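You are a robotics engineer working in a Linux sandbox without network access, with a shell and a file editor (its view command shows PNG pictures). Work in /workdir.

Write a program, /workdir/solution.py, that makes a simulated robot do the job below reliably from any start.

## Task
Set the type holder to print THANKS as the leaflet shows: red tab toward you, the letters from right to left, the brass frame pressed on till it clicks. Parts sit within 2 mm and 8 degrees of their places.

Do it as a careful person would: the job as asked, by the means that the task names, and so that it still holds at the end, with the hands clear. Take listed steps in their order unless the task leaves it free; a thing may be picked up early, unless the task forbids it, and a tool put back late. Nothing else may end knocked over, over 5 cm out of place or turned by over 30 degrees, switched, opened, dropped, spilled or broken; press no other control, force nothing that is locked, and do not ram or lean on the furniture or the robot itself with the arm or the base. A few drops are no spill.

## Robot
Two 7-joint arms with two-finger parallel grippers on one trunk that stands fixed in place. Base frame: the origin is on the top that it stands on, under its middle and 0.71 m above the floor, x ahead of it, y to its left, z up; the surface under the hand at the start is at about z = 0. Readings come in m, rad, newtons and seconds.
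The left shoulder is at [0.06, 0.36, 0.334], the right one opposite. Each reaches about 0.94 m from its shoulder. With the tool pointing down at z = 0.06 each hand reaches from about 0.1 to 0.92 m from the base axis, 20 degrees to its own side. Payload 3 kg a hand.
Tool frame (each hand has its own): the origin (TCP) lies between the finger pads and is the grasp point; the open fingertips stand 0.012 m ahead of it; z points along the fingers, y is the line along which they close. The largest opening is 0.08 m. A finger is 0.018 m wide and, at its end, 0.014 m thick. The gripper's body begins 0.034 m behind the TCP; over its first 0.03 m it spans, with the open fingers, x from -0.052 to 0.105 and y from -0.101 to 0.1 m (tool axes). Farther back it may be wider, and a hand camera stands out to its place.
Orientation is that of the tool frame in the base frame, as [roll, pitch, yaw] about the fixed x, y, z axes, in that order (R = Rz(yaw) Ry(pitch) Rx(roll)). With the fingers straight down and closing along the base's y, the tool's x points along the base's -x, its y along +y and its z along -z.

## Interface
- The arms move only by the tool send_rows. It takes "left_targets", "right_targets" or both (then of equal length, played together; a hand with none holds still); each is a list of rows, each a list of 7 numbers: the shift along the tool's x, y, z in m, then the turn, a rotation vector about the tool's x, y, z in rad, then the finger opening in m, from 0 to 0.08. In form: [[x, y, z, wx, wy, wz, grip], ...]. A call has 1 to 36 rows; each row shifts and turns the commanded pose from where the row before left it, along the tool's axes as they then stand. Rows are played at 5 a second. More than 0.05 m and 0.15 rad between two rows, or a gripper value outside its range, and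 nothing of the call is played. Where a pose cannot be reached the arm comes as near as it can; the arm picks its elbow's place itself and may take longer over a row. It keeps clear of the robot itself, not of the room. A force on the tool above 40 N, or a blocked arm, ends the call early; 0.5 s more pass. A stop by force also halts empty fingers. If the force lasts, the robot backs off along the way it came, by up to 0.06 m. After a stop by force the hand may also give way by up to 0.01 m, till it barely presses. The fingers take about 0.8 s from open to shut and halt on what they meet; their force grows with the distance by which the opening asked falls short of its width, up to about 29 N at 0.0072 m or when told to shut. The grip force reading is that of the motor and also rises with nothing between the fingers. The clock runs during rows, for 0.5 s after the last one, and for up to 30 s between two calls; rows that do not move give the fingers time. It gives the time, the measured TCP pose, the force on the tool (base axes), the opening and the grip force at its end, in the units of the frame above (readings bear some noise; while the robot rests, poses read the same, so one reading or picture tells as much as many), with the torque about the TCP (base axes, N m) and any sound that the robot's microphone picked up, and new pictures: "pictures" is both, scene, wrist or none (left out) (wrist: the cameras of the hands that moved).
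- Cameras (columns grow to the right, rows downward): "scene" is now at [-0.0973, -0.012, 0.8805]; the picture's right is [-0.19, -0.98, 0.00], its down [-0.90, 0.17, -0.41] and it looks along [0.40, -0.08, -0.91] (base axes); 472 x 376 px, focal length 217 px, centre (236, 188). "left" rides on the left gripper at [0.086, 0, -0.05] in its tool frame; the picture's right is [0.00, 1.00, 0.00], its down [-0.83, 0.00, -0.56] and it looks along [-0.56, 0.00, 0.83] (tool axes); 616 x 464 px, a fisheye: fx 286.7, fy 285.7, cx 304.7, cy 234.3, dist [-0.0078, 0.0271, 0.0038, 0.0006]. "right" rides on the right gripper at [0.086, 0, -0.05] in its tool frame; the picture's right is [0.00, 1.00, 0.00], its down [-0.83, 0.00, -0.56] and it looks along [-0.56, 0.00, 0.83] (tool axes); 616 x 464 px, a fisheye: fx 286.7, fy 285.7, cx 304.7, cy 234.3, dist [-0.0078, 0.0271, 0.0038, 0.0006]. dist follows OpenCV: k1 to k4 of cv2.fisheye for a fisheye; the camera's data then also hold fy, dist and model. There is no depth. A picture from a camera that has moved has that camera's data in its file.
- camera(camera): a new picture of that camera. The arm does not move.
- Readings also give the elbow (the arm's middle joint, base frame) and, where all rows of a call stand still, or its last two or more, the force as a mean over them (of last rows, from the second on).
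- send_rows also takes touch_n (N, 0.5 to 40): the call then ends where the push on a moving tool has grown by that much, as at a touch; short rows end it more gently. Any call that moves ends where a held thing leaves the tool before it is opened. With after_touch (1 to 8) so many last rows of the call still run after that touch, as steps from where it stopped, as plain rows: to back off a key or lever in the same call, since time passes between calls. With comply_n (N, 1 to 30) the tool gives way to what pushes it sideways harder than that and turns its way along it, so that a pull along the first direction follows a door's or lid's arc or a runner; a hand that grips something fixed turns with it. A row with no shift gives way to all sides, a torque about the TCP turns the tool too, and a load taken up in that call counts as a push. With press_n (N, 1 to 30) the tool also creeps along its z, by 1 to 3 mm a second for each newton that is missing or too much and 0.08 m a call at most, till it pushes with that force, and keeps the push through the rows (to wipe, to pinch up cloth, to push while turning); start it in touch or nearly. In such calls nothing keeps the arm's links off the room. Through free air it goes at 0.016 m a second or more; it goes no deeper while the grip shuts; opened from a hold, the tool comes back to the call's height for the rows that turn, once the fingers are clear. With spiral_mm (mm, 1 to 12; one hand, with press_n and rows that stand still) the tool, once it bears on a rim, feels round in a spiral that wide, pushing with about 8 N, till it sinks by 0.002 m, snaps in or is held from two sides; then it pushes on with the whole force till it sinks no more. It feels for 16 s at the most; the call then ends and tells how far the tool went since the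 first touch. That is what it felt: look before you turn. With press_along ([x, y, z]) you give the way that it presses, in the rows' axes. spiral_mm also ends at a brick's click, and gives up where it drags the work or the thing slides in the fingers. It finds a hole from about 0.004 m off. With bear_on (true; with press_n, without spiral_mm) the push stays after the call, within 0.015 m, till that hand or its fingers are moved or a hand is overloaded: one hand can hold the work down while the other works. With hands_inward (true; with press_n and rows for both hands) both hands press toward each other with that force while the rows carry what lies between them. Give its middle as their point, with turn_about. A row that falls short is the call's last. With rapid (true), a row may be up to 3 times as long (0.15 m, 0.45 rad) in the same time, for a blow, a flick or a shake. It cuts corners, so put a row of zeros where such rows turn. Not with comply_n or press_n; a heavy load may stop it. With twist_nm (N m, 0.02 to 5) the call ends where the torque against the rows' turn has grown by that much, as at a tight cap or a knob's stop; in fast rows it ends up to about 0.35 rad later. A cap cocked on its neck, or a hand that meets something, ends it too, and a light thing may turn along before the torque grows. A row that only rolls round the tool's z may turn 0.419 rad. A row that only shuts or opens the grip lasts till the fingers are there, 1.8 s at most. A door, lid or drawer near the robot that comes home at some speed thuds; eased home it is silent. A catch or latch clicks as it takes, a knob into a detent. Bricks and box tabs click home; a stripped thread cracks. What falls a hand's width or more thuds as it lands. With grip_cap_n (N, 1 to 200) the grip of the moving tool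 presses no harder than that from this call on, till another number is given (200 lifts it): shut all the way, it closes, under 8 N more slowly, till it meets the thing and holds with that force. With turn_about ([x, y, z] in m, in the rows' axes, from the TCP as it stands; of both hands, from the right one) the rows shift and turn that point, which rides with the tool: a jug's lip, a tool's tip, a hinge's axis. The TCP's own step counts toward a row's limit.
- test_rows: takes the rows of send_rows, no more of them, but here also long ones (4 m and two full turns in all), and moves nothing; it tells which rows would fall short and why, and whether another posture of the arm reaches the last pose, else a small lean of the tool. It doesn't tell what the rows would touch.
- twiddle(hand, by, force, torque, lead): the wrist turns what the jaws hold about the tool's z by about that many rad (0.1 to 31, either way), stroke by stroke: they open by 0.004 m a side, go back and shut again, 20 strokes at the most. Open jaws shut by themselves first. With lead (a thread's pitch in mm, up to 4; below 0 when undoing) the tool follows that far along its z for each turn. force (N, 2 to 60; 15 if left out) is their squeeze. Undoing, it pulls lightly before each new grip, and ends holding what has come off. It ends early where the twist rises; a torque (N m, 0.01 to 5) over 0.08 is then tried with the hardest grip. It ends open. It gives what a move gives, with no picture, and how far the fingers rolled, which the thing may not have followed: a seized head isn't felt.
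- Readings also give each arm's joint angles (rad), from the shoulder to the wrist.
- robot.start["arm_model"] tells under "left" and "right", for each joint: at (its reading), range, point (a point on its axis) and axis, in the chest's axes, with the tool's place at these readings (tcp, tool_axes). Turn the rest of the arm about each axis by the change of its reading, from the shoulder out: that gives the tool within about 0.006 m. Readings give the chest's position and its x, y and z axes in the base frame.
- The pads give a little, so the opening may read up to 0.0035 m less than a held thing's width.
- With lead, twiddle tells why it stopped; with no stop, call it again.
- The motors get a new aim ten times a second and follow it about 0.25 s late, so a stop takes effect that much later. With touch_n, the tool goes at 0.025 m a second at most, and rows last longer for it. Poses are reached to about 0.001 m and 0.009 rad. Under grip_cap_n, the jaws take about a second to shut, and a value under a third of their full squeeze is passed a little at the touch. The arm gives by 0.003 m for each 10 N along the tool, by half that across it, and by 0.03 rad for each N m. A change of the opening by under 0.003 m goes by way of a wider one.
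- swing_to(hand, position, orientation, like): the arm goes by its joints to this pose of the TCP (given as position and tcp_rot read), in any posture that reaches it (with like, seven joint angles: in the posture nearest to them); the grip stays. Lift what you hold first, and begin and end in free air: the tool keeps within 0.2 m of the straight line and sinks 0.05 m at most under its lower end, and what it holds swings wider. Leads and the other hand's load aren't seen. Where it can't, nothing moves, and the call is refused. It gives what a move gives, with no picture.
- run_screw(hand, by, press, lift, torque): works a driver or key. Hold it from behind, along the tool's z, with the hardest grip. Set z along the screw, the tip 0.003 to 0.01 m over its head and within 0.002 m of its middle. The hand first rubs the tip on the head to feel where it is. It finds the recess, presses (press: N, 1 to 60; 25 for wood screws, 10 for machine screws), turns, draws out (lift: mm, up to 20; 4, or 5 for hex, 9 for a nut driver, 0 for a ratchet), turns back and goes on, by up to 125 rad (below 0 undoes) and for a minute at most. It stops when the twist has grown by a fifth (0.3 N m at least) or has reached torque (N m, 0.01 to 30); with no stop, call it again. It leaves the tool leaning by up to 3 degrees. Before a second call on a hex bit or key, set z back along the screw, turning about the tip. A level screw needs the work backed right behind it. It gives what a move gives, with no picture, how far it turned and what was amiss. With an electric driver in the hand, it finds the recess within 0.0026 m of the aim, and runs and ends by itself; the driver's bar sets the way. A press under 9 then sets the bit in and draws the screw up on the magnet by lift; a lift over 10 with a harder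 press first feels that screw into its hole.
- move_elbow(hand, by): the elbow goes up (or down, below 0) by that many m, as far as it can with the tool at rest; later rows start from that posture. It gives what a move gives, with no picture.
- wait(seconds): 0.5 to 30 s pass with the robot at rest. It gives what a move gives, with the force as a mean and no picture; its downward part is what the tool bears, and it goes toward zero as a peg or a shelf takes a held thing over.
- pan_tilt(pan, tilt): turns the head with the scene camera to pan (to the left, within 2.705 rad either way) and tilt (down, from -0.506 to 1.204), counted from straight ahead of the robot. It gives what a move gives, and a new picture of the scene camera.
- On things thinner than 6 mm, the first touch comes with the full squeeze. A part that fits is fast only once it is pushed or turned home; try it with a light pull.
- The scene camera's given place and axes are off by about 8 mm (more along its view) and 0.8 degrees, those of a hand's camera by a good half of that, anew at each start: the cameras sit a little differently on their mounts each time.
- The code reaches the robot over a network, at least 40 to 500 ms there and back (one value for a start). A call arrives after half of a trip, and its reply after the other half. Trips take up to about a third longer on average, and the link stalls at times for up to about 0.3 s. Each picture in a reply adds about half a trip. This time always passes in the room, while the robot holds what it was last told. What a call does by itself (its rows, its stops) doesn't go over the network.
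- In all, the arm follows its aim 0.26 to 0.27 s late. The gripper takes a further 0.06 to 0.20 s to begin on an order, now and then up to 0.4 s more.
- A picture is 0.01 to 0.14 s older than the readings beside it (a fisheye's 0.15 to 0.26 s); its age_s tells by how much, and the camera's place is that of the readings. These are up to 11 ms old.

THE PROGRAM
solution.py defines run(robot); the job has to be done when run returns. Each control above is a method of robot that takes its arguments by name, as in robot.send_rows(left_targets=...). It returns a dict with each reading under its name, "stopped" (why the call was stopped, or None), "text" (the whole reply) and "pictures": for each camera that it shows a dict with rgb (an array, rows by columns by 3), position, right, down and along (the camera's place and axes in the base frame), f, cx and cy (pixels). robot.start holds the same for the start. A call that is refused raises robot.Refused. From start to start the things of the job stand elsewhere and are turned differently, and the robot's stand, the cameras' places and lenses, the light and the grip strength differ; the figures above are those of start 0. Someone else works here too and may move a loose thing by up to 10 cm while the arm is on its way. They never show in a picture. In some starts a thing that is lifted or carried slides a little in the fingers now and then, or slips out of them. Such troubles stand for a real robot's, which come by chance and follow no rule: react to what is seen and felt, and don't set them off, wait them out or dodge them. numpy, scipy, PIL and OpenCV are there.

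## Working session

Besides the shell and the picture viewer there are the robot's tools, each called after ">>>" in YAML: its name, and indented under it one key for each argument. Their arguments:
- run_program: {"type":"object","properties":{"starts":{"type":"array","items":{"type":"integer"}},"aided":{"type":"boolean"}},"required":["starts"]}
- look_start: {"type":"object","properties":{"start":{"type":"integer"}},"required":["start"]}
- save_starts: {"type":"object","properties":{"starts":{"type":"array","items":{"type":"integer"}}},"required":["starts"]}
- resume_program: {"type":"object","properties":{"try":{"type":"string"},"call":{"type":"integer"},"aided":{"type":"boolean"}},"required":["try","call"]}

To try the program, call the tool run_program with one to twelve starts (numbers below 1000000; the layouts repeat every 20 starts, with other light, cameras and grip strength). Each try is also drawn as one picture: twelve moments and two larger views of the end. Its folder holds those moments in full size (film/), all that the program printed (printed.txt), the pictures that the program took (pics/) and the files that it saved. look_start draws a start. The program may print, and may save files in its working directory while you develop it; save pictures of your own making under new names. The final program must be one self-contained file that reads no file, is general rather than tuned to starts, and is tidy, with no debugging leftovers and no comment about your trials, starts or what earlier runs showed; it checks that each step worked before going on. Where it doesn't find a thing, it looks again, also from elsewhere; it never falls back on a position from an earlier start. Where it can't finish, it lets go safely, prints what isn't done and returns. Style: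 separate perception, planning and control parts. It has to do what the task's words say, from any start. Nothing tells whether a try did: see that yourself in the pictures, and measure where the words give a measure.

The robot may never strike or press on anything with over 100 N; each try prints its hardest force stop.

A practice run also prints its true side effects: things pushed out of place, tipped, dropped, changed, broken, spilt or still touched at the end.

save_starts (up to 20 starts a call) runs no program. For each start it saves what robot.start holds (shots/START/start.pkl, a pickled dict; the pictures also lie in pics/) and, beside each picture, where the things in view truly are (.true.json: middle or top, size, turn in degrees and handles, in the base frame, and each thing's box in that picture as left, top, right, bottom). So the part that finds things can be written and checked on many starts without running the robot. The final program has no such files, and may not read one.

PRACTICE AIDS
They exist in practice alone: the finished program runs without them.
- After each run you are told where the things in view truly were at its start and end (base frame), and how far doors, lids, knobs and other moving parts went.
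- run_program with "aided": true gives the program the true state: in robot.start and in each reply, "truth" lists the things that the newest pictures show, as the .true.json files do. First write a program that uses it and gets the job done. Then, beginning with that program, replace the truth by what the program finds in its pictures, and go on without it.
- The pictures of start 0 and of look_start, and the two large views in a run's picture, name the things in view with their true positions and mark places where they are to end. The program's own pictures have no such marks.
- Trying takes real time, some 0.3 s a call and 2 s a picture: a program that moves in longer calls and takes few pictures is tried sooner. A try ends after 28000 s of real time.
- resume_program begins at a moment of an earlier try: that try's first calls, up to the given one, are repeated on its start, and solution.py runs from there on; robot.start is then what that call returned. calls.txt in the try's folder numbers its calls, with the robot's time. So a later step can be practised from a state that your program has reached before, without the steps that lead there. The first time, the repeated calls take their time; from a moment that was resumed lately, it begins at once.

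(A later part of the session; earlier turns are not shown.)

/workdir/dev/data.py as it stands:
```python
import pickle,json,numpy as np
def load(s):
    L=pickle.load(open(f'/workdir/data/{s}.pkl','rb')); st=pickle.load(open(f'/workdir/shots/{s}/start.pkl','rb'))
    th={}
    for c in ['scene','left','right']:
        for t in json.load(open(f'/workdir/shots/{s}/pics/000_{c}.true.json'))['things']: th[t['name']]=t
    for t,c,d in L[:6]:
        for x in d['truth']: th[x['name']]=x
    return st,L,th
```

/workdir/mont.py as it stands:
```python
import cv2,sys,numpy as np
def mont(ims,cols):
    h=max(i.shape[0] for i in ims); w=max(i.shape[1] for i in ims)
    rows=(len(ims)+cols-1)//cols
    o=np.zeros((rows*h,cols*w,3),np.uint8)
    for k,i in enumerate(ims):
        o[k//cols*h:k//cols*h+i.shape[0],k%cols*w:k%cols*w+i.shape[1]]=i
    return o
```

```bash
cd /workdir && cat src/j_planning.py
```

```text
# =============================================================================
# Planning: room for the hand
# =============================================================================
@dataclass
class Part:
    """Points on a moving part, how far its skin may lie from them, and the room it wants."""

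    points: np.ndarray
    slack: float
    wanted: float


def skin_of(solids, spacing):
    return np.vstack([surface_points(solid, spacing) for solid in solids])


@functools.cache
def hand_parts(width, opening):
    """The fingers over their whole stroke, the hand and the wrist."""
    both = np.concatenate([finger_solids(width), finger_solids(opening)], 1)
    fingers = np.stack([both.min(1), both.max(1)], 1)
    tips = np.vstack([skin_of(fingers[::3], 3.3 * MM), skin_of(fingers, 7 * MM)])
    return [Part(tips, 0, 4 * MM), Part(skin_of(HAND_SOLIDS, 12 * MM), 5 * MM, 10 * MM),
            Part(skin_of(WRIST_SOLIDS, 40 * MM), 12 * MM, 20 * MM)]


class Terrain:
    """The scene as a height map, grown by several radii to tell how near things come."""

    RADII = np.array([0, 1.5, 3, 6, 12, 24]) * MM
    ASIDE = np.float32([0, 0.8, 2.3, 4.5, 9, 18]) * MM
    LEAST_ROOM = 0.38

    def __init__(self, scene, *without):
        self.grid = scene.grid
        skins = np.vstack([thing.skin for thing in scene.things(*without)])
        self.heights = np.maximum(scene.clutter, self.grid.highest(skins))
        self.layers = np.dstack([self.grid.grown(self.heights, radius) for radius in self.RADII])

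    def room(self, tools, part, every=1):
        """For each pose, the part's distance from everything as a share of what it wants."""
        points = transform(tools, part.points[::every]).astype(np.float32)
        above = np.maximum(points[..., 2:] - self.grid.read(self.layers, points), 0)
        aside = np.maximum(self.ASIDE - np.float32(part.slack), 0)
        return np.sqrt((above ** 2 + aside ** 2).reshape(len(tools), -1).min(1)) / part.wanted

    def risk(self, tools, parts):
        """For each pose, a cost for lack of room; infinite where the hand does not fit."""
        risks = np.zeros(len(tools))
        for every, part in itertools.product((23, 5, 1), parts):
            fitting = np.flatnonzero(risks < np.inf)
            for chunk in np.split(fitting, range(200, len(fitting), 200)) if len(fitting) else []:
                room = self.room(tools[chunk], part, every)
                lack = 2 * ramp(room, 1, 0) ** 2 * (every == 1)
                risks[chunk] += np.where(room < self.LEAST_ROOM, np.inf, lack)
        return risks

    def shows(self, point, eye):
        line = point + np.linspace(0.06, 1, 60)[:, None] * (eye - point)
        return (line[:, 2] > self.grid.read(self.heights, line)).all()

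    def route(self, reach, start, end, opening, held=None):
        """Up, across and down to the end, no higher than is needed."""
        fingers, *others = hand_parts(opening, opening)
        parts = [Part(fingers.points[::3], 5 * MM, 15 * MM), *others]
        if held:
            parts.append(Part(transform(held.pose, skin_of(held.shape.solids, 7 * MM)), 9 * MM, 15 * MM))
        for height in np.arange(min(start[2, 3], end[2, 3]), 0.4, 0.02):
            up, over = (raised(tool, max(height - tool[2, 3], 0)) for tool in (start, end))
            way = np.array(reach.stages(up, over, 12 * MM, 6 * DEG))
            if all(self.room(way, part).min() > 0.85 for part in parts):
                break
        return [up] * (distance(start, up) > MM) + [over] * (distance(over, end) > MM) + [end]


# =============================================================================
# Planning: grips
# =============================================================================
PAD_MIDDLE = 3.5 * MM
PAD = surface_points(box(16, 0, (-4, 11)), 2.5 * MM)
PAD_RIM = surface_points(box(21, 0, (-8, 13.5)), 1.5 * MM)
STEEPEST_HAND = 58 * DEG


@dataclass
class Grips:
    """Tool poses in a thing's own frame that share a width and an opening, and their costs."""

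    width: float
    opening: float
    holds: np.ndarray
    costs: np.ndarray

    @property
    def parts(self):
        return hand_parts(self.width, self.opening)

    def costing(self, more):
        """With these costs added, and without the grips that they rule out."""
        costs = self.costs + more
        return Grips(self.width, self.opening, self.holds[costs < np.inf], costs[costs < np.inf])


def covered(solids, axis, points):
    """For each point and box, whether the box lies behind the point along the axis."""
    inside = (points[..., None, :] >= solids[:, 0]) & (points[..., None, :] <= solids[:, 1])
    return np.delete(inside, axis, -1).all(-1)


def pinches(solids, axis, angles, spots):
    """Grips across an axis, with the pads' middle at each spot and turned by each angle."""
    closing = [turn(z=np.pi / 2), np.eye(4), turn(x=np.pi / 2)][axis]
    turns = [closing @ turn(y=angle * DEG) @ turn(z=flip) @ FINGERS_DOWN @ shift(z=-PAD_MIDDLE)
             for angle in angles for flip in (0, np.pi)]
    holds = np.array([pose(spot) @ turned for spot in spots for turned in turns])
    sizes = (solids[:, 1] - solids[:, 0])[:, axis]
    widths = (covered(solids, axis, transform(holds, PAD_RIM)).any(1) * sizes).max(1)
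    touching = covered(solids, axis, transform(holds, PAD)) & (sizes == widths[:, None])[:, None]
    contact = touching.any(2).mean(1)
    costs = np.where(contact > 0.28, 1.2 * (1 - contact), np.inf)
    return [Grips(width, width + 2 * play, holds, costs).costing(np.where(widths == width, extra, np.inf))
            for width in np.unique(sizes) for play, extra in ((6 * MM, 0), (2.5 * MM, 0.6))]


def spots_at(x, y, z):
    return np.array(list(itertools.product(x, y, z))) * MM


@functools.cache
def grips_of(shape):
    if shape is BLOCK:
        across, along, angles = (-6, -3, 0, 3, 6), np.arange(-9.5, 15, 3), range(0, 360, 5)
        wood, whole = shape.solids[:2], np.array([box(13, 15, (-12, 16))])
        upright = [pinches(wood, 0, angles, spots_at([0], across, along)),
                   pinches(wood, 1, angles, spots_at(across, [0], along))]
        lengthwise = pinches(whole, 2, angles[::3], spots_at(across, across, [2]))
        groups = sum(upright, []) + [grips.costing(1) for grips in lengthwise]
    else:
        depths = (2, 0.5, -1.5, -3.5)
        groups = pinches(shape.solids[:1], 1, range(-20, 21, 5), spots_at(range(-30, 31, 10), [0], depths))
    return [grips.costing(np.abs(grips.holds[:, 0, 3]) / (40 * MM)) for grips in groups if len(grips.holds)]


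@functools.cache
def askew_grips():
    """Grips with the hand rolled against the block's faces: loose, but they fit in tight places."""
    rolls = [shift(z=PAD_MIDDLE) @ turn(x=roll * DEG) @ shift(z=-PAD_MIDDLE) for roll in (-20, -12, 12, 20)]
    roomy = [grips for grips in grips_of(BLOCK) if grips.opening - grips.width > 10 * MM]
    return [Grips(grips.width, grips.width + 15 * MM, grips.holds @ roll, grips.costs + 2)
            for grips in roomy for roll in rolls]


def backed_off(tool, by):
    """The tool drawn back upward, keeping between the planes of its fingers."""
    across = tool[:3, 1]
    return pose(by * unit(UP - across * across[2])) @ tool


# =============================================================================
# Planning: moving a thing
# =============================================================================
TAB_TOWARD_ROBOT = turn(z=-np.pi / 2)
STANDING = np.eye(4)
LYING = [turn(y=90 * DEG), turn(y=-90 * DEG), turn(x=103 * DEG), turn(x=-103 * DEG)]
# How far a standing block may lean about its x and its y axis and still fall back.
TIPPING = np.array([37, 29]) * DEG
SAFE_COST = 2.6


@dataclass
class Plan:
    """An arm grips the thing at hold and lets it go at goal; it then comes to rest."""

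    cost: float
    arm: "Arm"
    thing: Thing
    grips: Grips
    hold: np.ndarray
    goal: np.ndarray
    rest: np.ndarray
    is_final: bool = False


def by_cost(plans):
    return sorted(plans, key=lambda plan: plan.cost)


def over_board(board, points, margin):
    inside = np.abs(transform(inverse(board.pose), points)) < BOARD.solids[0, 1] - margin
    return inside[..., :2].all(-1)


def seats_for(holder, thing):
    """The poses in which a block or the frame is in its place; any pocket for an unread block."""
    if thing.shape is FRAME:
        seat, half_turn = holder.pose @ FRAME_SEAT, True
    else:
        letter = thing.letter or HALF_TURN_LETTERS[0]
        seat, half_turn = holder.pose @ pocket(WORD.index(letter)), letter in HALF_TURN_LETTERS
    return [seat] + [seat @ turn(z=np.pi)] * half_turn


def holder_is_ready(scene):
    """The tab points toward the robot, and no pocket hangs over the board's edge."""
    holder = scene.holder
    pockets = transform(holder.pose, [pocket(index)[:3, 3] for index in range(len(WORD))])
    borne = holder.bottom < 3 * MM or over_board(scene.board, pockets, 6 * MM).all()
    turned = np.linalg.norm(offset(placed(TAB_TOWARD_ROBOT, holder.position), holder.pose)[3:])
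    return borne and tilt_of(holder.pose) < 2 * DEG and turned < 15 * DEG


class Planner:
    """Finds ways to move one thing, cheapest first."""

    def __init__(self, scene, arms, thing, *ignored):
        self.scene, self.arms, self.thing = scene, arms, thing
        self.terrain = Terrain(scene, thing, *ignored)

    def fitted(self, grips, thing_pose, steepest):
        """The grips for which the hand has room with the thing at this pose."""
        lean = tilt_of(thing_pose @ grips.holds @ FINGERS_DOWN) / steepest
        grips = grips.costing(np.where(lean <= 1, 0.3 * lean ** 2, np.inf))
        return grips.costing(self.terrain.risk(thing_pose @ grips.holds, grips.parts))

    def to_seats(self, seats, start=None):
        """Plans that put the thing straight into one of the seats."""
        start = self.thing.pose if start is None else start
        plans = []
        for seat, grips in itertools.product(seats, grips_of(self.thing.shape)):
            grips = self.fitted(self.fitted(grips, seat, 21 * DEG), start, STEEPEST_HAND)
            for arm in self.arms:
                own = grips.costing(arm.reach.cost(start @ grips.holds) + arm.reach.cost(seat @ grips.holds))
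                plans += [Plan(cost, arm, self.thing, grips, hold, seat, seat, True)
                          for cost, hold in zip(own.costs, own.holds)]
        return by_cost(plans)

    def free_places(self, lie, yaws, step, margin):
        """Poses of the thing on free parts of the board, and a cost for being hemmed in."""
        board, shape = self.scene.board, self.thing.shape
        height = board.position[2] - transform(lie, shape.corners)[:, 2].min()
        spots = transform(board.pose, Grid((0, 0), BOARD.solids[0, 1, :2], step).cells().reshape(-1, 3))
        places = np.array([pose([*spot[:2], height]) @ turn(z=yaw) @ lie for spot in spots for yaw in yaws])
        places = places[over_board(board, transform(places, shape.corners), margin).all(1)]
        outline = transform(places, skin_of(shape.solids, 10 * MM))
        blocked = self.terrain.grid.read(self.terrain.layers, outline).max(1) > board.position[2] + 2 * MM
        costs = blocked @ (0, 0, 0, 0, 0.8, 0.4)
        return places[~blocked[:, 3]], costs[~blocked[:, 3]]

    def releases(self, start, lie, choice, leans):
        """Grips, each with a lean at which to let go, that suit a bare board: cheapest first."""
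        found, floor = [], self.scene.board.position[2]
        for grips in choice:
            grips = self.fitted(grips, start, STEEPEST_HAND)
            grips = grips.costing(np.min([arm.reach.cost(start @ grips.holds) for arm in self.arms], 0))
            for (cost, hold), lean in itertools.product(zip(grips.costs, grips.holds), leans):
                tipping = TIPPING[np.abs(hold[:2, 1]).argmax()]
                leaning = turn(*lean * hold[:3, 1])
                tool = lie @ leaning @ hold
                if abs(lean) < tipping - 7 * DEG and tilt_of(tool @ FINGERS_DOWN) < STEEPEST_HAND:
                    lowest = transform(lie @ leaning, self.thing.shape.corners)[:, 2].min()
                    tips, hand = (transform(tool, part.points)[:, 2].min() - lowest for part in grips.parts[:2])
                    if tips > 2 * MM and hand + floor > 4 * MM:
                        cost += 2 * (lean / tipping) ** 2
                        bare = 2 * ramp(tips, 4 * MM, 0) ** 2 + ramp(hand, 10 * MM, -floor)
                        found.append((cost + bare, cost, grips, hold, leaning, lowest))
        kinds = {}
        for _, *release in sorted(found, key=lambda release: release[0]):
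            kinds.setdefault(np.round(4 * (release[3] @ release[2])[:3, :3]).tobytes(), release)
        return list(kinds.values())

    def onto_board(self, start, releases, places, place_costs):
        """Plans that set the thing down so that it comes to rest at one of the places."""
        plans = []
        for cost, grips, hold, leaning, lowest in releases[:10]:
            goals = places @ leaning
            goals[:, 2, 3] = self.scene.board.position[2] - lowest
            tools = goals @ hold
            strains = np.array([arm.reach.cost(start @ hold) + arm.reach.cost(tools) for arm in self.arms])
            costs = cost + place_costs + strains.min(0)
            chosen = np.argsort(costs)[:min(1500, np.isfinite(costs).sum())]
            costs = costs[chosen] + self.terrain.risk(tools[chosen], grips.parts)
            for total, index in sorted(zip(costs[costs < np.inf], chosen[costs < np.inf]))[:40]:
                arm = self.arms[strains[:, index].argmin()]
                plans.append(Plan(total, arm, self.thing, grips, hold, goals[index], places[index]))
        return by_cost(plans)

    def block_onto_board(self, start, lie, askew=False):
        choice, leans = (askew_grips(), [0]) if askew else (grips_of(BLOCK), np.arange(-28, 29, 4) * DEG)
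        releases = self.releases(start, lie, choice, leans)
        if not releases:
            return []
        places = self.free_places(lie, np.arange(0, 360, 15) * DEG, 15 * MM, 10 * MM)
        return self.onto_board(start, releases, *places)

    def leads_on(self, plan, seats):
        """From where the plan leaves the block, there is a safe way one stage further."""
        if plan.is_final:
            return True
        standing = tilt_of(plan.rest) < DEG
        later = self.to_seats(seats, plan.rest) if standing else self.block_onto_board(plan.rest, STANDING)
        return bool(later) and later[0].cost < SAFE_COST

    def block_plans(self, seats, direct):
        """Into a seat, else stood up, else laid in the open; plans with little room come last."""
        start, risky = self.thing.pose, []
        if direct:
            risky = self.to_seats(seats)
            yield from (plan for plan in risky if plan.cost < SAFE_COST)
        for askew, lies in itertools.product((False, True), ([STANDING], LYING)):
            plans = by_cost(plan for lie in lies
                            for plan in self.block_onto_board(start, lie, askew)[:40 // len(lies) ** 2])
            yield from (plan for plan in plans if plan.cost < SAFE_COST and self.leads_on(plan, seats))
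            risky += plans
        yield from (plan for plan in by_cost(risky) if plan.cost >= SAFE_COST and self.leads_on(plan, seats))

    def shift_plans(self, least=0.0):
        """Plans that set the holder or the frame level on the board, near where it is."""
        start, shape = self.thing.pose, self.thing.shape
        yaws = [yaw_of(TAB_TOWARD_ROBOT)] if shape is HOLDER else np.arange(0, 360, 30) * DEG
        places, costs = self.free_places(STANDING, yaws, 6 * MM, -6 * MM)
        way = np.linalg.norm(places[:, :2, 3] - start[:2, 3], axis=1)
        costs += np.where(way < least, np.inf, way / (30 * MM))
        return self.onto_board(start, self.releases(start, STANDING, grips_of(shape), [0]), places, costs)

    def letter_views(self):
        """Arms and tool poses from which the camera faces the block's letter, best first."""
        face, normal = transform(self.thing.pose, LETTER_LEVEL * UP), self.thing.pose[:3, 2]
        terrain, found = Terrain(self.scene), []
        for arm in self.arms:
            tools = np.array([aimed_at(arm.lens.mount, face, yaw * DEG, pitch * DEG, 0.15)
                              for yaw in range(0, 360, 15) for pitch in (-30, -15, 0, 15)])
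            eyes = (tools @ arm.lens.mount)[:, :3, 3]
            facing = unit(eyes - face) @ normal
            risks = terrain.risk(raised(tools, -15 * MM), hand_parts(FULL_OPENING, FULL_OPENING))
            costs = np.where(facing > 0.5, 3 * (1 - facing), np.inf) + arm.reach.cost(tools) + risks
            found += [(cost, arm, tool) for cost, tool, eye in zip(costs, tools, eyes)
                      if cost < np.inf and self.terrain.shows(face, eye)]
        return [view[1:] for view in sorted(found, key=lambda view: view[0])]
```

```bash
cd /workdir && cat src/k_control.py src/l_handling.py src/m_survey.py src/n_job.py | head -400
```

```text
# =============================================================================
# Control: one arm
# =============================================================================
FULL_OPENING = 0.08
MOST_ROWS = 36
TRAVEL_HEIGHT = 0.38


class Arm:
    """Moves a hand through poses given in the base frame, and takes its pictures."""

    def __init__(self, robot, side):
        self.robot, self.side = robot, side
        self.reach = Reach(robot.start, side)
        self.read(robot.start)
        self.aim, self.opening = self.tool, FULL_OPENING
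        self.lens = self.home = None

    def read(self, reply):
        self.reply = reply
        self.tool = pose(reply[f"{self.side}_position"],
                         Rotation.from_euler("xyz", reply[f"{self.side}_tcp_rot"]).as_matrix())
        self.gap = reply[f"{self.side}_finger_gap"]
        self.joints = np.array(reply[f"{self.side}_joint angles"])

    def rows(self, poses, step, angle):
        """Rows through the poses, with a still row at each corner."""
        rows, last = [], self.aim
        for target in poses:
            rows += [[0.0] * 6] * bool(rows)
            for stage in self.reach.stages(last, target, step, angle):
                rows.append(offset(last, stage).tolist())
                last = stage
        return [row + [float(self.opening)] for row in rows]

    def send(self, rows, **options):
        self.read(self.robot.send_rows(**{f"{self.side}_targets": rows}, **options))
        for row in rows:
            self.aim = self.aim @ nudge(row[:6])
        stopped = self.reply["stopped"] or ("out of reach" in self.reply["text"] and "out of reach")
        if stopped or "press_n" in options:
            self.aim = self.tool
        return stopped

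    def still(self, count):
        return [[0.0] * 6 + [float(self.opening)]] * count

    def move(self, *poses, step=0.04, rest=0, **options):
        """Go through the poses; Trouble if the hand is stopped on the way."""
        rows = self.rows(poses, step, 0.13) + self.still(rest)
        for first in range(0, len(rows), MOST_ROWS):
            stopped = self.send(rows[first:first + MOST_ROWS], **options)
            if stopped:
                raise Trouble(f"the {self.side} hand did not get there ({stopped.split(';')[0]})")

    def can_follow(self, poses):
        rows = self.rows(poses, 0.2, 0.8)
        rows = [row for row in rows if any(row[:6])] or rows
        try:
            reply = self.robot.test_rows(**{f"{self.side}_targets": rows})
        except self.robot.Refused:
            return False
        return "fall short" not in reply["text"]

    def look(self, *poses):
        """Go through the poses, come to rest and take a picture."""
        if poses:
            self.move(*poses)
        self.send(self.still(2), pictures="wrist")
        if distance(self.aim, self.tool) > 2.5 * MM:
            self.aim = self.tool
        picture = self.reply["pictures"][self.side]
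        self.lens = self.lens or Lens(picture, self.tool)
        return View(self.lens, picture["rgb"], self.tool, self.gap)

    def grip(self, opening):
        self.opening = min(opening, FULL_OPENING)
        self.send(self.still(2))

    def settle(self, target, tolerance, tries=3):
        """Correct the aim till the hand's reading is at the target."""
        for _ in range(tries):
            miss = offset(self.tool, target)
            if np.linalg.norm(miss[:3]) < tolerance and np.linalg.norm(miss[3:]) < 0.5 * DEG:
                break
            self.move(self.aim @ nudge(miss))

    def feel_toward(self, target, force, step):
        """Go slowly to the target; whether something was touched before."""
        return bool(self.send(self.rows([target], step, 0.05)[:MOST_ROWS], touch_n=force))

    def press(self, force, **options):
        """Push straight down with this force; whether a click was heard."""
        self.send(self.still(4), press_n=force, press_along=(-self.aim[2, :3]).tolist(), **options)
        return any(sound in str(self.reply.get("heard")) for sound in ("snap", "click"))

    def park(self):
        """Raise the hand clear of everything and take it out of the way, in its usual posture."""
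        parking = self.reach.parking()
        if distance(self.tool, parking) > 0.02:
            self.send(self.rows([raised(self.aim, max(TRAVEL_HEIGHT - self.aim[2, 3], 0))], 0.04, 0.13))
            self.opening = FULL_OPENING
            self.send(self.rows([parking], 0.045, 0.145)[:MOST_ROWS])
        self.home = self.joints if self.home is None else self.home
        if distance(self.tool, parking) > 0.02 or np.abs(self.joints - self.home).max() > 0.5:
            angles = Rotation.from_matrix(parking[:3, :3]).as_euler("xyz")
            self.read(self.robot.swing_to(hand=self.side, position=parking[:3, 3].tolist(),
                                          orientation=angles.tolist(), like=self.home.tolist()))
            self.aim = self.tool


# =============================================================================
# Control: picking up and putting down
# =============================================================================
HOVER = 45 * MM
SQUEEZE = 9 * MM
TOUCH_FORCE = 5


class Mover:
    """Carries out one plan, looking before and after each part of it."""

    def __init__(self, scene, terrain, plan):
        self.scene, self.terrain, self.plan = scene, terrain, plan
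        self.arm, self.thing, self.grips = plan.arm, plan.thing, plan.grips
        self.held = self.taken_at = self.trying = None

    def route(self, end):
        return self.terrain.route(self.arm.reach, self.arm.aim, end, self.grips.opening, self.held)

    def tool_for(self, thing_pose):
        return thing_pose @ inverse(self.held.pose)

    def can_reach(self, tool):
        hover = backed_off(tool, HOVER)
        return self.arm.can_follow([*self.route(hover), tool, raised(tool, HOVER)])

    def check_grip(self):
        if not self.grips.width - 3.5 * MM < self.arm.gap < self.grips.opening - 4 * MM:
            raise Trouble(f"the {self.thing.shape.name} is not held as it should be")

    def pick_up(self):
        """Take the thing; False if it stands a little elsewhere and needs a new plan."""
        arm, thing, hold = self.arm, self.thing, self.plan.hold
        arm.opening = self.grips.opening
        view = arm.look(*self.route(backed_off(thing.pose @ hold, HOVER)))
        seen = find_again(thing, view, self.scene.near(thing))
        if seat_error(seen, thing.pose, False) > 4 * MM:
            self.scene.replace(thing, seen)
            return False
        target = self.trying = seen.pose @ hold
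        arm.move(backed_off(target, 28 * MM))
        arm.settle(backed_off(target, 28 * MM), 1.2 * MM)
        if arm.feel_toward(arm.aim @ inverse(arm.tool) @ target, TOUCH_FORCE, 5 * MM):
            raise Trouble(f"the fingers met something beside the {thing.shape.name}")
        arm.settle(target, MM, 2)
        arm.grip(self.grips.width - SQUEEZE)
        self.taken_at = arm.tool
        self.held = seen.at(inverse(hold @ nudge(offset(target, arm.tool) * (1, 0, 1, 0, 1, 0))))
        self.check_grip()
        arm.move(raised(arm.aim, HOVER), step=0.015)
        self.check_grip()
        self.trying = None
        return True

    def let_go(self):
        """Open the fingers and draw back."""
        self.arm.grip(self.grips.opening)
        self.held = None
        self.arm.move(backed_off(self.arm.aim, HOVER), step=0.02)

    def lower_onto(self, tool):
        """Bring the held thing down till it touches, and let it go."""
        self.arm.move(raised(tool, 8 * MM), step=0.02)
        self.arm.feel_toward(raised(tool, -5 * MM), 2.5, MM)
        self.let_go()

    def set_down(self):
        """Put the thing on the board and see where it comes to rest."""
        tool = self.tool_for(self.plan.goal)
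        self.arm.move(*self.route(raised(tool, HOVER)))
        self.check_grip()
        self.lower_onto(tool)
        view, expected = self.arm.look(), self.thing.at(self.plan.rest)
        others = self.scene.near(expected, self.thing)
        seen = find_again(expected, view, others, 12 * MM, range(-18, 19, 6))
        if seen.shape is BLOCK and not seen.letter:
            seen, _ = read_letter(seen, [view], others)
        self.scene.replace(self.thing, seen)

    def put_back(self):
        """After trouble: leave what is still held where it came from, and clear the hand."""
        arm = self.arm
        if self.held and arm.gap > self.grips.width - 3.5 * MM:
            if distance(arm.tool, self.taken_at) > 5 * MM:
                arm.move(raised(arm.aim, 30 * MM))
                arm.move(*self.route(raised(self.taken_at, HOVER)))
            self.lower_onto(self.taken_at)
        elif self.held:
            self.let_go()

    def aim_at_seat(self, seat, outlook):
        """From the outlook, see the holder and the held thing together; the tool's pose for the seat."""
        scene = self.scene
        view = self.arm.look(*self.route(outlook @ self.tool_for(scene.holder.pose @ seat)))
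        self.check_grip()
        self.held = find_held(self.held, view)
        others = [self.held.at(view.tool @ self.held.pose), *scene.seated, *scene.near(scene.holder, self.thing)]
        scene.holder = find_again(scene.holder, view, others, yaws=(-3, 0, 3))
        return self.tool_for(scene.holder.pose @ seat)

    def press_in(self, tool, free_height, force):
        """Line up just above the seat and press down; whether a click was heard."""
        arm, above = self.arm, raised(tool, free_height)
        arm.move(raised(tool, arm.aim[2, 3] - tool[2, 3]), above, step=0.02)
        arm.settle(above, 0.4 * MM, 4)
        return arm.press(force, spiral_mm=3)

    def insert_block(self):
        arm, scene, index = self.arm, self.scene, WORD.index(self.thing.letter)
        seat = inverse(scene.holder.pose) @ self.plan.goal
        for _ in range(3):
            tool = self.aim_at_seat(seat, shift(z=36 * MM))
            self.press_in(tool, POCKET_DEPTH + 3 * MM, 10)
            if arm.tool[2, 3] - tool[2, 3] < 3 * MM:
                break
            arm.move(raised(arm.aim, 25 * MM), step=0.01)
        else:
            raise Trouble(f"the {WORD[index]} does not go into its pocket")
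        self.let_go()
        view = arm.look()
        others = scene.near(scene.holder, self.thing) + scene.seated
        placed_block = self.thing.at(scene.holder.pose @ seat)
        scene.holder = find_again(scene.holder, view, [placed_block, *others], yaws=(-3, 0, 3))
        block = pocket_block(scene.holder, index, [view], others)
        if not (block and is_seated(block, scene.holder, index)):
            raise Trouble(f"the {WORD[index]} does not sit in its pocket")
        scene.blocks.remove(self.thing)
        scene.filled.add(index)

    def press_frame_on(self):
        arm, scene = self.arm, self.scene
        seat = inverse(scene.holder.pose) @ self.plan.goal
        sides = [shift(*side * scene.holder.pose[:2, 1], 42 * MM) for side in (-75 * MM, 75 * MM)]
        outlook = min(sides, key=lambda side: arm.reach.strain(side @ self.tool_for(self.plan.goal)))
        for _ in range(3):
            tool = self.aim_at_seat(seat, outlook)
            clicked = self.press_in(tool, 18 * MM, 14)
            if not clicked and arm.tool[2, 3] - tool[2, 3] < 8 * MM:
                clicked = arm.press(25)
            if clicked or arm.tool[2, 3] - tool[2, 3] < MM:
                break
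            arm.move(raised(tool, 42 * MM), step=0.01)
        else:
            raise Trouble("the frame does not click on")
        self.let_go()
        view = arm.look()
        seen = find_again(self.thing.at(scene.holder.pose @ seat), view, scene.seated)
        scene.frame = fit(seen, [view], LOOSE, scene.seated)
        if not frame_is_on(scene.frame, scene.holder):
            raise Trouble("the frame does not sit on the holder")

    def carry_out(self):
        if not self.pick_up():
            return
        if not self.plan.is_final:
            self.set_down()
        elif self.thing.shape is BLOCK:
            self.insert_block()
        else:
            self.press_frame_on()


# =============================================================================
# The job: looking round
# =============================================================================
# Camera places for a survey: ahead of and outward from the board's middle, height, and pitch.
SURVEY_PLACES = [(-0.04, 0.19, 0.31, 22), (0.11, 0.19, 0.31, 20), (0.15, 0.055, 0.32, 18),
                 (0.04, 0.07, 0.31, 28), (-0.07, 0.05, 0.28, 18)]


class Surveyor:
    """Takes the pictures from which the whole scene is read."""

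    def __init__(self, arms):
        self.arms = arms
        self.board = None

    def find_board(self):
        """Look from high up, from one place after another, till the board is seen."""
        for arm, (ahead, aside) in itertools.product(self.arms, [(0.36, 0.05), (0.36, 0.3), (0.55, 0.15)]):
            view = arm.look(tool_pose((ahead, aside * arm.reach.outward, 0.42), pitch=25 * DEG))
            grid = Grid(view.eye, 0.5, 5 * MM)
            found = match_colours(BOARD, mean_cues([view], grid, BOARD_HEIGHT), grid, BOARD_HEIGHT)
            arm.park()
            if found:
                return Thing(BOARD, found[0])
        raise Trouble("the board is not to be seen")

    def overview(self, arm, jitter):
        middle, views = self.board.position * (1, 1, 0), []
        for ahead, aside, height, pitch in SURVEY_PLACES:
            eye = middle + (ahead, aside * arm.reach.outward, height) + jitter
            tool = camera_at(arm.lens.mount, eye, 0, pitch * DEG)
            if not views:
                arm.move(placed(tool, [*tool[:2, 3], TRAVEL_HEIGHT]))
            views.append(arm.look(tool))
        return views

    def calibrate(self, arm, views):
        """Add views of the holder from other sides and correct the camera's mount by them."""
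        grid = Grid(self.board.position, 0.3, 3 * MM)
        found = match_colours(HOLDER, mean_cues(views, grid, 32 * MM), grid, 34 * MM)
        if not found:
            raise Trouble("the holder is not to be seen")
        holder = Thing(HOLDER, found[0])
        for yaws in ((20, 40), (80, 100), (140, 160)):
            poses = [aimed_at(arm.lens.mount, holder.position, -arm.reach.outward * yaw * DEG, pitch * DEG, 0.22)
                     for yaw in yaws for pitch in (15, 25, 35, 45)]
            tool = min(poses, key=arm.reach.strain)
            if arm.can_follow([tool]):
                views.append(arm.look(tool))
        calibrate(arm.lens, holder, views)

    def survey(self, jitter=(0, 0, 0)):
        for arm in self.arms:
            arm.park()
            arm.lens = arm.lens or arm.look().lens
        self.board = self.board or self.find_board()
        views = []
        for arm in self.arms:
            own = self.overview(arm, jitter)
            if not arm.lens.calibrated:
                self.calibrate(arm, own)
            arm.park()
            views += own
        self.board = find_large(BOARD, views, Grid(self.board.position, 0.3, 4 * MM), BOARD_HEIGHT)
        if self.board is None:
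            raise Trouble("the board is not to be seen")
        near, far = 0.09, self.board.position[0] + 0.38
        grid = Grid(((near + far) / 2, self.board.position[1]), ((far - near) / 2, 0.37), 1.5 * MM)
        return read_scene(views, grid, self.board)


# =============================================================================
# The job: step by step
# =============================================================================
MOST_SURVEYS, MOST_STEPS, MOST_REACH_TESTS = 9, 30, 30


def kind_of(arm, tool):
    """The same for poses that are much alike."""
    return arm.side, *np.round(np.r_[3 * tool[:3, :2].ravel(), tool[:3, 3] / 0.05])


def is_at(thing, places):
    return any(np.linalg.norm(thing.position - place) < 6 * MM for place in places)


class Job:
    def __init__(self, robot):
        self.robot = robot
        self.arms = [Arm(robot, side) for side in ("right", "left")]
        self.surveyor = Surveyor(self.arms)
        self.scene = self.mover = self.target = None
        self.looked_at, self.troubled_at, self.failed_grips = [], [], []

    def make_way_for(self, arm):
        for other in self.arms:
            if other is not arm:
                other.park()

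    def carry_out(self, planner, plans):
        """Carry out the first of the plans that its arm can reach; whether there was one."""
        reachable = dict.fromkeys(self.failed_grips, False)
        for plan in plans:
            mover = Mover(self.scene, planner.terrain, plan)
            for tool in (plan.thing.pose @ plan.hold, plan.goal @ plan.hold):
                kind = kind_of(plan.arm, tool)
                if kind not in reachable and len(reachable) < MOST_REACH_TESTS:
                    self.make_way_for(plan.arm)
                    reachable[kind] = mover.can_reach(tool)
                if not reachable.get(kind):
                    break
            else:
                self.make_way_for(plan.arm)
                self.mover, self.target = mover, plan.thing
                mover.carry_out()
                return True
        return False

    def advance(self, thing):
        """Take the thing one stage nearer to its place; whether a way was found."""
        planner = Planner(self.scene, self.arms, thing)
        if thing.shape is HOLDER:
            return self.carry_out(planner, planner.shift_plans())
        seats = seats_for(self.scene.holder, thing)
        if thing.shape is FRAME:
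            return self.carry_out(planner, planner.to_seats(seats))
        return self.carry_out(planner, planner.block_plans(seats, direct=bool(thing.letter)))
```

```bash
cd /workdir && sed -n 50,200p src/n_job.py; cat dev/hook_log.py dev/dv.py dev/ed.py
```

```text
        planner = Planner(self.scene, self.arms, thing)
        if thing.shape is HOLDER:
            return self.carry_out(planner, planner.shift_plans())
        seats = seats_for(self.scene.holder, thing)
        if thing.shape is FRAME:
            return self.carry_out(planner, planner.to_seats(seats))
        return self.carry_out(planner, planner.block_plans(seats, direct=bool(thing.letter)))

    def clear_around(self, things):
        """Set aside the nearest part of the stamp that lies close to one of the things."""
        scene = self.scene
        gaps = {other: min(other.gap_to(thing.skin[::20]).min() for thing in things)
                for other in (*self.word_blocks(), scene.frame) if other not in things}
        for other in sorted((other for other in gaps if gaps[other] < 0.05), key=gaps.get):
            planner = Planner(scene, self.arms, other)
            plans = (planner.shift_plans(0.05) if other.shape is FRAME
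                     else planner.block_plans(seats_for(scene.holder, other), direct=False))
            if self.carry_out(planner, plans):
                return True
        return False

    def missing_letters(self):
        return [letter for index, letter in enumerate(WORD) if index not in self.scene.filled]

    def word_blocks(self):
        """The loose blocks that are needed or, being unread, may be."""
        return [block for block in self.scene.blocks if block.letter in (None, *self.missing_letters())]

    def read_next_letter(self):
        """Look closely at a block whose letter is unknown; whether there was one left to look at."""
        scene = self.scene
        for block in scene.blocks:
            if block.letter or is_at(block, self.looked_at):
                continue
            self.looked_at.append(block.position)
            self.target = block
            planner = Planner(scene, self.arms, block)
            for arm, tool in planner.letter_views()[:3]:
                self.make_way_for(arm)
                route = Terrain(scene).route(arm.reach, arm.aim, tool, FULL_OPENING)
                if arm.can_follow(route):
                    arm.opening = FULL_OPENING
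                    view, others = arm.look(*route), scene.near(block)
                    scene.replace(block, read_letter(find_again(block, view, others), [view], others)[0])
                    return True
        return False

    def step(self):
        """One move of the job, in its order: the holder, the letters, the frame."""
        scene, missing = self.scene, self.missing_letters()
        if not holder_is_ready(scene):
            things = [scene.holder]
        elif missing:
            things = [block for block in scene.blocks if block.letter == missing[0]]
            if not things and self.read_next_letter():
                return
            things = things or [block for block in self.word_blocks() if not block.letter]
        else:
            things = [scene.frame]
        if not things:
            raise Trouble(f"the {missing[0]} is not to be seen")
        if not (any(map(self.advance, things)) or self.clear_around(things) or self.clear_around([scene.holder])):
            self.failed_grips = []
            raise Trouble(f"there is no way to take the {things[0].shape.name}")

    def is_done(self):
        return not self.missing_letters() and frame_is_on(self.scene.frame, self.scene.holder)

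    def drop_ghosts(self):
        """Forget an unread block that is one too many and could not be found or gripped before."""
        for block in self.word_blocks():
            surplus = len(self.word_blocks()) > len(self.missing_letters())
            if surplus and not block.letter and is_at(block, self.troubled_at):
                self.scene.blocks.remove(block)

    def learn_from_trouble(self):
        if self.target:
            self.troubled_at.append(self.target.position)
        if self.mover and self.mover.trying is not None:
            self.failed_grips.append(kind_of(self.mover.arm, self.mover.trying))

    def work(self, jitter):
        self.scene = self.surveyor.survey(jitter)
        self.drop_ghosts()
        for _ in range(MOST_STEPS):
            if self.is_done():
                return
            self.step()
        raise Trouble("the job is making no headway")

    def clear_hands(self):
        try:
            if self.mover:
                self.mover.put_back()
        except Trouble:
            self.mover.let_go()
        self.mover = None
        for arm in self.arms:
            arm.park()

    def run(self):
        jitters = np.random.default_rng(0).uniform(-1, 1, (MOST_SURVEYS, 3)) * (0.03, 0.03, 0.01)
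        for jitter in jitters:
            try:
                self.work(jitter * (self.scene is not None))
                self.clear_hands()
                print(f"Done: the holder is set for {WORD} and the frame is on.")
                return
            except (Trouble, self.robot.Refused) as trouble:
                print(f"Looking again: {trouble}")
                self.learn_from_trouble()
                self.clear_hands()
        missing = self.missing_letters() if self.scene else WORD
        print(f"Not done: letters not set: {' '.join(missing) or 'none'}; the frame is not on.")


def run(robot):
    Job(robot).run()


# ---------------- dev hooks ----------------
import pickle, time as _time
_LOG=open('log.txt','w'); _T=[0.0]; _TR={}; _N=[0]; _V=[0]
def L(*a): print(f'[{_N[0]} {_T[0]:.0f}s]',*a,file=_LOG,flush=True)
def _mm(v): return np.round(np.asarray(v)*1e3,1).tolist()
def _d6(a,b): o=offset(a,b); return f'{_mm(o[:3])} {np.round(o[3:]/DEG,1).tolist()}'
class _Counting:
    def __init__(s,r): s._r=r; s.start=r.start; s.Refused=r.Refused
    def __getattr__(s,n):
        f=getattr(s._r,n)
        def g(**k):
            _N[0]+=1; r=f(**k)
            if n=='test_rows':
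                if 'fall short' in r['text']: L('  test:',r['text'][:170])
                return r
            _T[0]=r.get('time_s',_T[0])
            for t in r.get('truth') or []: _TR[t['name']]=t
            extra=[l for l in r['text'].split('\n') if l.startswith(('stopped','heard','the right tool','the left tool')) or 'out of reach' in l]
            if extra or n!='send_rows': L('  >>',n,' | '.join(e[:125] for e in extra),'F',[r[h+'_contact_force'] for h in ('left','right') if h+'_targets' in k])
            return r
        return g
def _pv(v): return (v.rgb.astype('u1'),v.tool,v.gap,dict(vars(v.lens)))
def _pt(t): return (t.shape.name,t.pose,t.letter)
def _dump(kind,view,**k):
    _V[0]+=1; pickle.dump(dict(view=_pv(view),**k),open(f'v{_V[0]:03d}_{kind}.pkl','wb')); return _V[0]
def _truth(t):
    c=transform(t.pose,{BLOCK:[0,0,.002],HOLDER:[0,0,-.011],FRAME:[0,0,-.007]}[t.shape])
    o=[x for x in _TR.values() if t.shape.name in x['name']]
    if not o: return ''
    x=min(o,key=lambda x:np.linalg.norm(c-x['centre'])); return f"truth {x['name'][:8]} {_mm(c-x['centre'])} tilt {x.get('tilt')}"
_rs=read_scene; _S=[0]
def read_scene(views,grid,board):
    ls=list(dict.fromkeys(v.lens for v in views)); _S[0]+=1
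    pickle.dump(dict(views=[(ls.index(v.lens),v.rgb.astype('u1'),v.tool,v.gap) for v in views],lens=[vars(l) for l in ls],board=board.pose,truth=dict(_TR)),open('sv.pkl' if _S[0]==1 else f'sv{_S[0]}.pkl','wb'))
    sc=_rs(views,grid,board)
    L('SCENE filled',sc.filled,'holder',_mm(sc.holder.position),round(yaw_of(sc.holder.pose)/DEG,1),'frame',_mm(sc.frame.position),' '.join(f'{b.letter}@{b.position[0]*1e3:.0f},{b.position[1]*1e3:.0f},{b.position[2]*1e3:.0f}t{tilt_of(b.pose)/DEG:.0f}' for b in sc.blocks))
    return sc
_fa=find_again
def find_again(thing,view,others,*a,**k):
    n=_dump('again',view,thing=_pt(thing),others=[_pt(o) for o in others],a=a,k=k)
    try: r=_fa(thing,view,others,*a,**k)
    except Trouble: L(f'  v{n} again',thing.shape.name,'FAILED',_truth(thing)); raise
    L(f'  v{n} again',thing.shape.name,'%.2f'%score_of(r,view,others),_d6(thing.pose,r.pose),_truth(r)); return r
_fh=find_held
def find_held(held,view):
    n=_dump('held',view,thing=_pt(held))
    r=_fh(held,view); w=r.at(view.tool@r.pose)
    L(f'  v{n} held','%.2f'%agreement(w,[view]),_d6(np.eye(4),r.pose@inverse(held.pose)),'gap %.1f'%(view.gap*1e3),_truth(w)); return r
_co=Mover.carry_out
def _carry(s):
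    p=s.plan; t=p.thing.pose@p.hold; g=p.goal@p.hold; pit=lambda t: np.degrees(np.arcsin(t[2,0]))
    L(f"PLAN {p.thing.shape.name} {p.thing.letter} tilt{tilt_of(p.thing.pose)/DEG:.0f} {p.arm.side} c{p.cost:.1f} w{p.grips.width*1e3:.0f}/{p.grips.opening*1e3:.0f} y{p.arm.reach.yaw(t)/DEG:.0f}p{pit(t):.0f}>y{p.arm.reach.yaw(g)/DEG:.0f}p{pit(g):.0f}",'SEAT' if p.is_final else f"lean{np.linalg.norm(offset(p.rest,p.goal)[3:])/DEG:.0f} rest{tilt_of(p.rest)/DEG:.0f} at {_mm(p.rest[:2,3])}")
    _co(s)
Mover.carry_out=_carry
_pi=Mover.press_in
def _press(s,tool,*a):
    r=_pi(s,tool,*a); L('  pressed',_mm(s.arm.tool[:3,3]-tool[:3,3]),r); return r
Mover.press_in=_press
_pb=pocket_block
def pocket_block(holder,index,views,others):
    r=_pb(holder,index,views,others)
    if len(views)==1: L('  pocket',index,r and (r.letter,round(seat_error(r,holder.pose@pocket(index),True)*1e3,1)))
    return r
_fo=frame_is_on
def frame_is_on(f,h):
    r=_fo(f,h)
    if distance(f.pose,h.pose)<.02: L('  frame_is_on',r,_d6(h.pose@FRAME_SEAT,f.pose))
    return r
_ti=Trouble.__init__
def _tinit(s,*a): _ti(s,*a); L('TROUBLE',*a)
Trouble.__init__=_tinit
_run=run
def run(robot):
    t0=_time.time(); _run(_Counting(robot)); L('END real %.0f s'%(_time.time()-t0))
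import sys; sys.path[:0]=['/workdir','/workdir/dev']
from lib import *
import lib, pickle, time
from data import load
from mont import mont
np.set_printoptions(precision=3,suppress=True,linewidth=200)
def toolof(d,h): return pose(d[h+'_position'],Rotation.from_euler('xyz',d[h+'_tcp_rot']).as_matrix())
def views_of(L):
    t,h,d=L[0]; lens=Lens(d['pictures'][h],toolof(d,h))
    V=[View(lens,d['pictures'][h]['rgb'],toolof(d,h),d[h+'_finger_gap']) for t,h,d in L]
    for v,l in zip(V,L): v.tag=l[0]
    return lens,V
def crop(view,things,centre=None,half=60,k=4,others=()):
    c=view.project(np.array(centre if centre is not None else things[0].position)); 
    M=np.array([[k,0,k*(half-c[0])],[0,k,k*(half-c[1])]])
    im=cv2.convertScaleAbs(cv2.warpAffine(view.rgb[...,::-1],M,(2*half*k,2*half*k),flags=cv2.INTER_CUBIC),alpha=1.4)
    for t in things:
        e=visible_edges(t,view,others)
        for u in view.project(transform(t.pose,e.points)): cv2.circle(im,tuple((M@np.r_[u,1]*16).astype(int)),16,(255,255,0),-1,cv2.LINE_AA,4)
    return im
def save(ims,cols,name='a'): cv2.imwrite(f'/workdir/v/{name}.png',mont(ims,cols))
def calibrated(s):
    st,L,th=load(s); lens,V=views_of(L); lens.mount,H,F,B=pickle.load(open(f'/workdir/data/cal{s}.pkl','rb')); lens.calibrated=True
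    [v.update() for v in V]
    return V,th,Thing(HOLDER,H),Thing(FRAME,F),Thing(BOARD,B)
def hcol(h):
    u=np.interp(h,[0,.012,.04,.08,.2],[0,70,170,220,255]).astype('u1'); im=cv2.applyColorMap(u,cv2.COLORMAP_TURBO); im[h<-.005]=0; return im
def ortho(V,g,z):
    S=[sample(v.rgb,v.pixels_of(g,z)) for v in V]; W=[sample(v.shown,v.pixels_of(g,z))[...,None] for v in V]
    return cv2.convertScaleAbs((sum(s*w for s,w in zip(S,W))/(sum(W)+1e-3))[...,::-1],alpha=1.3)
import glob,os
def sv(s):
    f=f'/workdir/data/sv{s}.pkl'
    if not os.path.exists(f): os.system(f"cp {sorted(glob.glob(f'/workdir/runs/*_start{s}/sv.pkl'))[-1]} {f}")
    d=pickle.load(open(f,'rb')); lenses=[]
    for l in d['lens']:
        o=Lens.__new__(Lens); o.__dict__.update(l); lenses.append(o)
    return [View(lenses[k],rgb,tool,gap) for k,rgb,tool,gap in d['views']],Thing(BOARD,d['board']),d['truth']
def pack(sc): return dict(grid=sc.grid,clutter=sc.clutter,board=sc.board.pose,holder=sc.holder.pose,frame=sc.frame.pose,blocks=[(b.pose,b.letter) for b in sc.blocks],filled=sc.filled)
def unpack(d): return Scene(d['grid'],d['clutter'],Thing(BOARD,d['board']),Thing(HOLDER,d['holder']),Thing(FRAME,d['frame']),[Thing(BLOCK,p,l) for p,l in d['blocks']],set(d['filled']))
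def scene_of(s): return unpack(pickle.load(open(f'/workdir/data/scene{s}.pkl','rb')))
def draw_scene(sc,k=1.0):
    h=np.maximum(sc.clutter,sc.grid.highest(np.vstack([t.skin for t in sc.things()]))); h=np.where(h>0,h,-1)
    return cv2.resize(hcol(h)[::-1,::-1],None,fx=k,fy=k,interpolation=0)
SH={s.name:s for s in (BLOCK,HOLDER,FRAME,BOARD)}
def ut(t): return Thing(SH[t[0]],t[1],t[2])
def uv(v):
    o=Lens.__new__(Lens); o.__dict__.update(v[3]); return View(o,v[0],v[1],v[2])
def rec(run,n):
    d=pickle.load(open(glob.glob(f'/workdir/runs/{run}/v{n:03d}_*.pkl')[0],'rb')); d['view']=uv(d['view']); d['thing']=ut(d['thing']); d['others']=[ut(o) for o in d.get('others',[])]; return d
def svf(f):
    d=pickle.load(open(f,'rb')); lenses=[]
    for l in d['lens']:
        o=Lens.__new__(Lens); o.__dict__.update(l); lenses.append(o)
    B=Thing(BOARD,d['board']); near, far = 0.09, B.position[0] + 0.38
    g = Grid(((near + far) / 2, B.position[1]), ((far - near) / 2, 0.37), 1.5 * MM)
    return [View(lenses[k],rgb,tool,gap) for k,rgb,tool,gap in d['views']],g,B,d['truth']
def sub(f,a,b):
    f='/workdir/src/'+f; s=open(f).read(); assert s.count(a)==1,(f,a,s.count(a)); open(f,'w').write(s.replace(a,b))
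```

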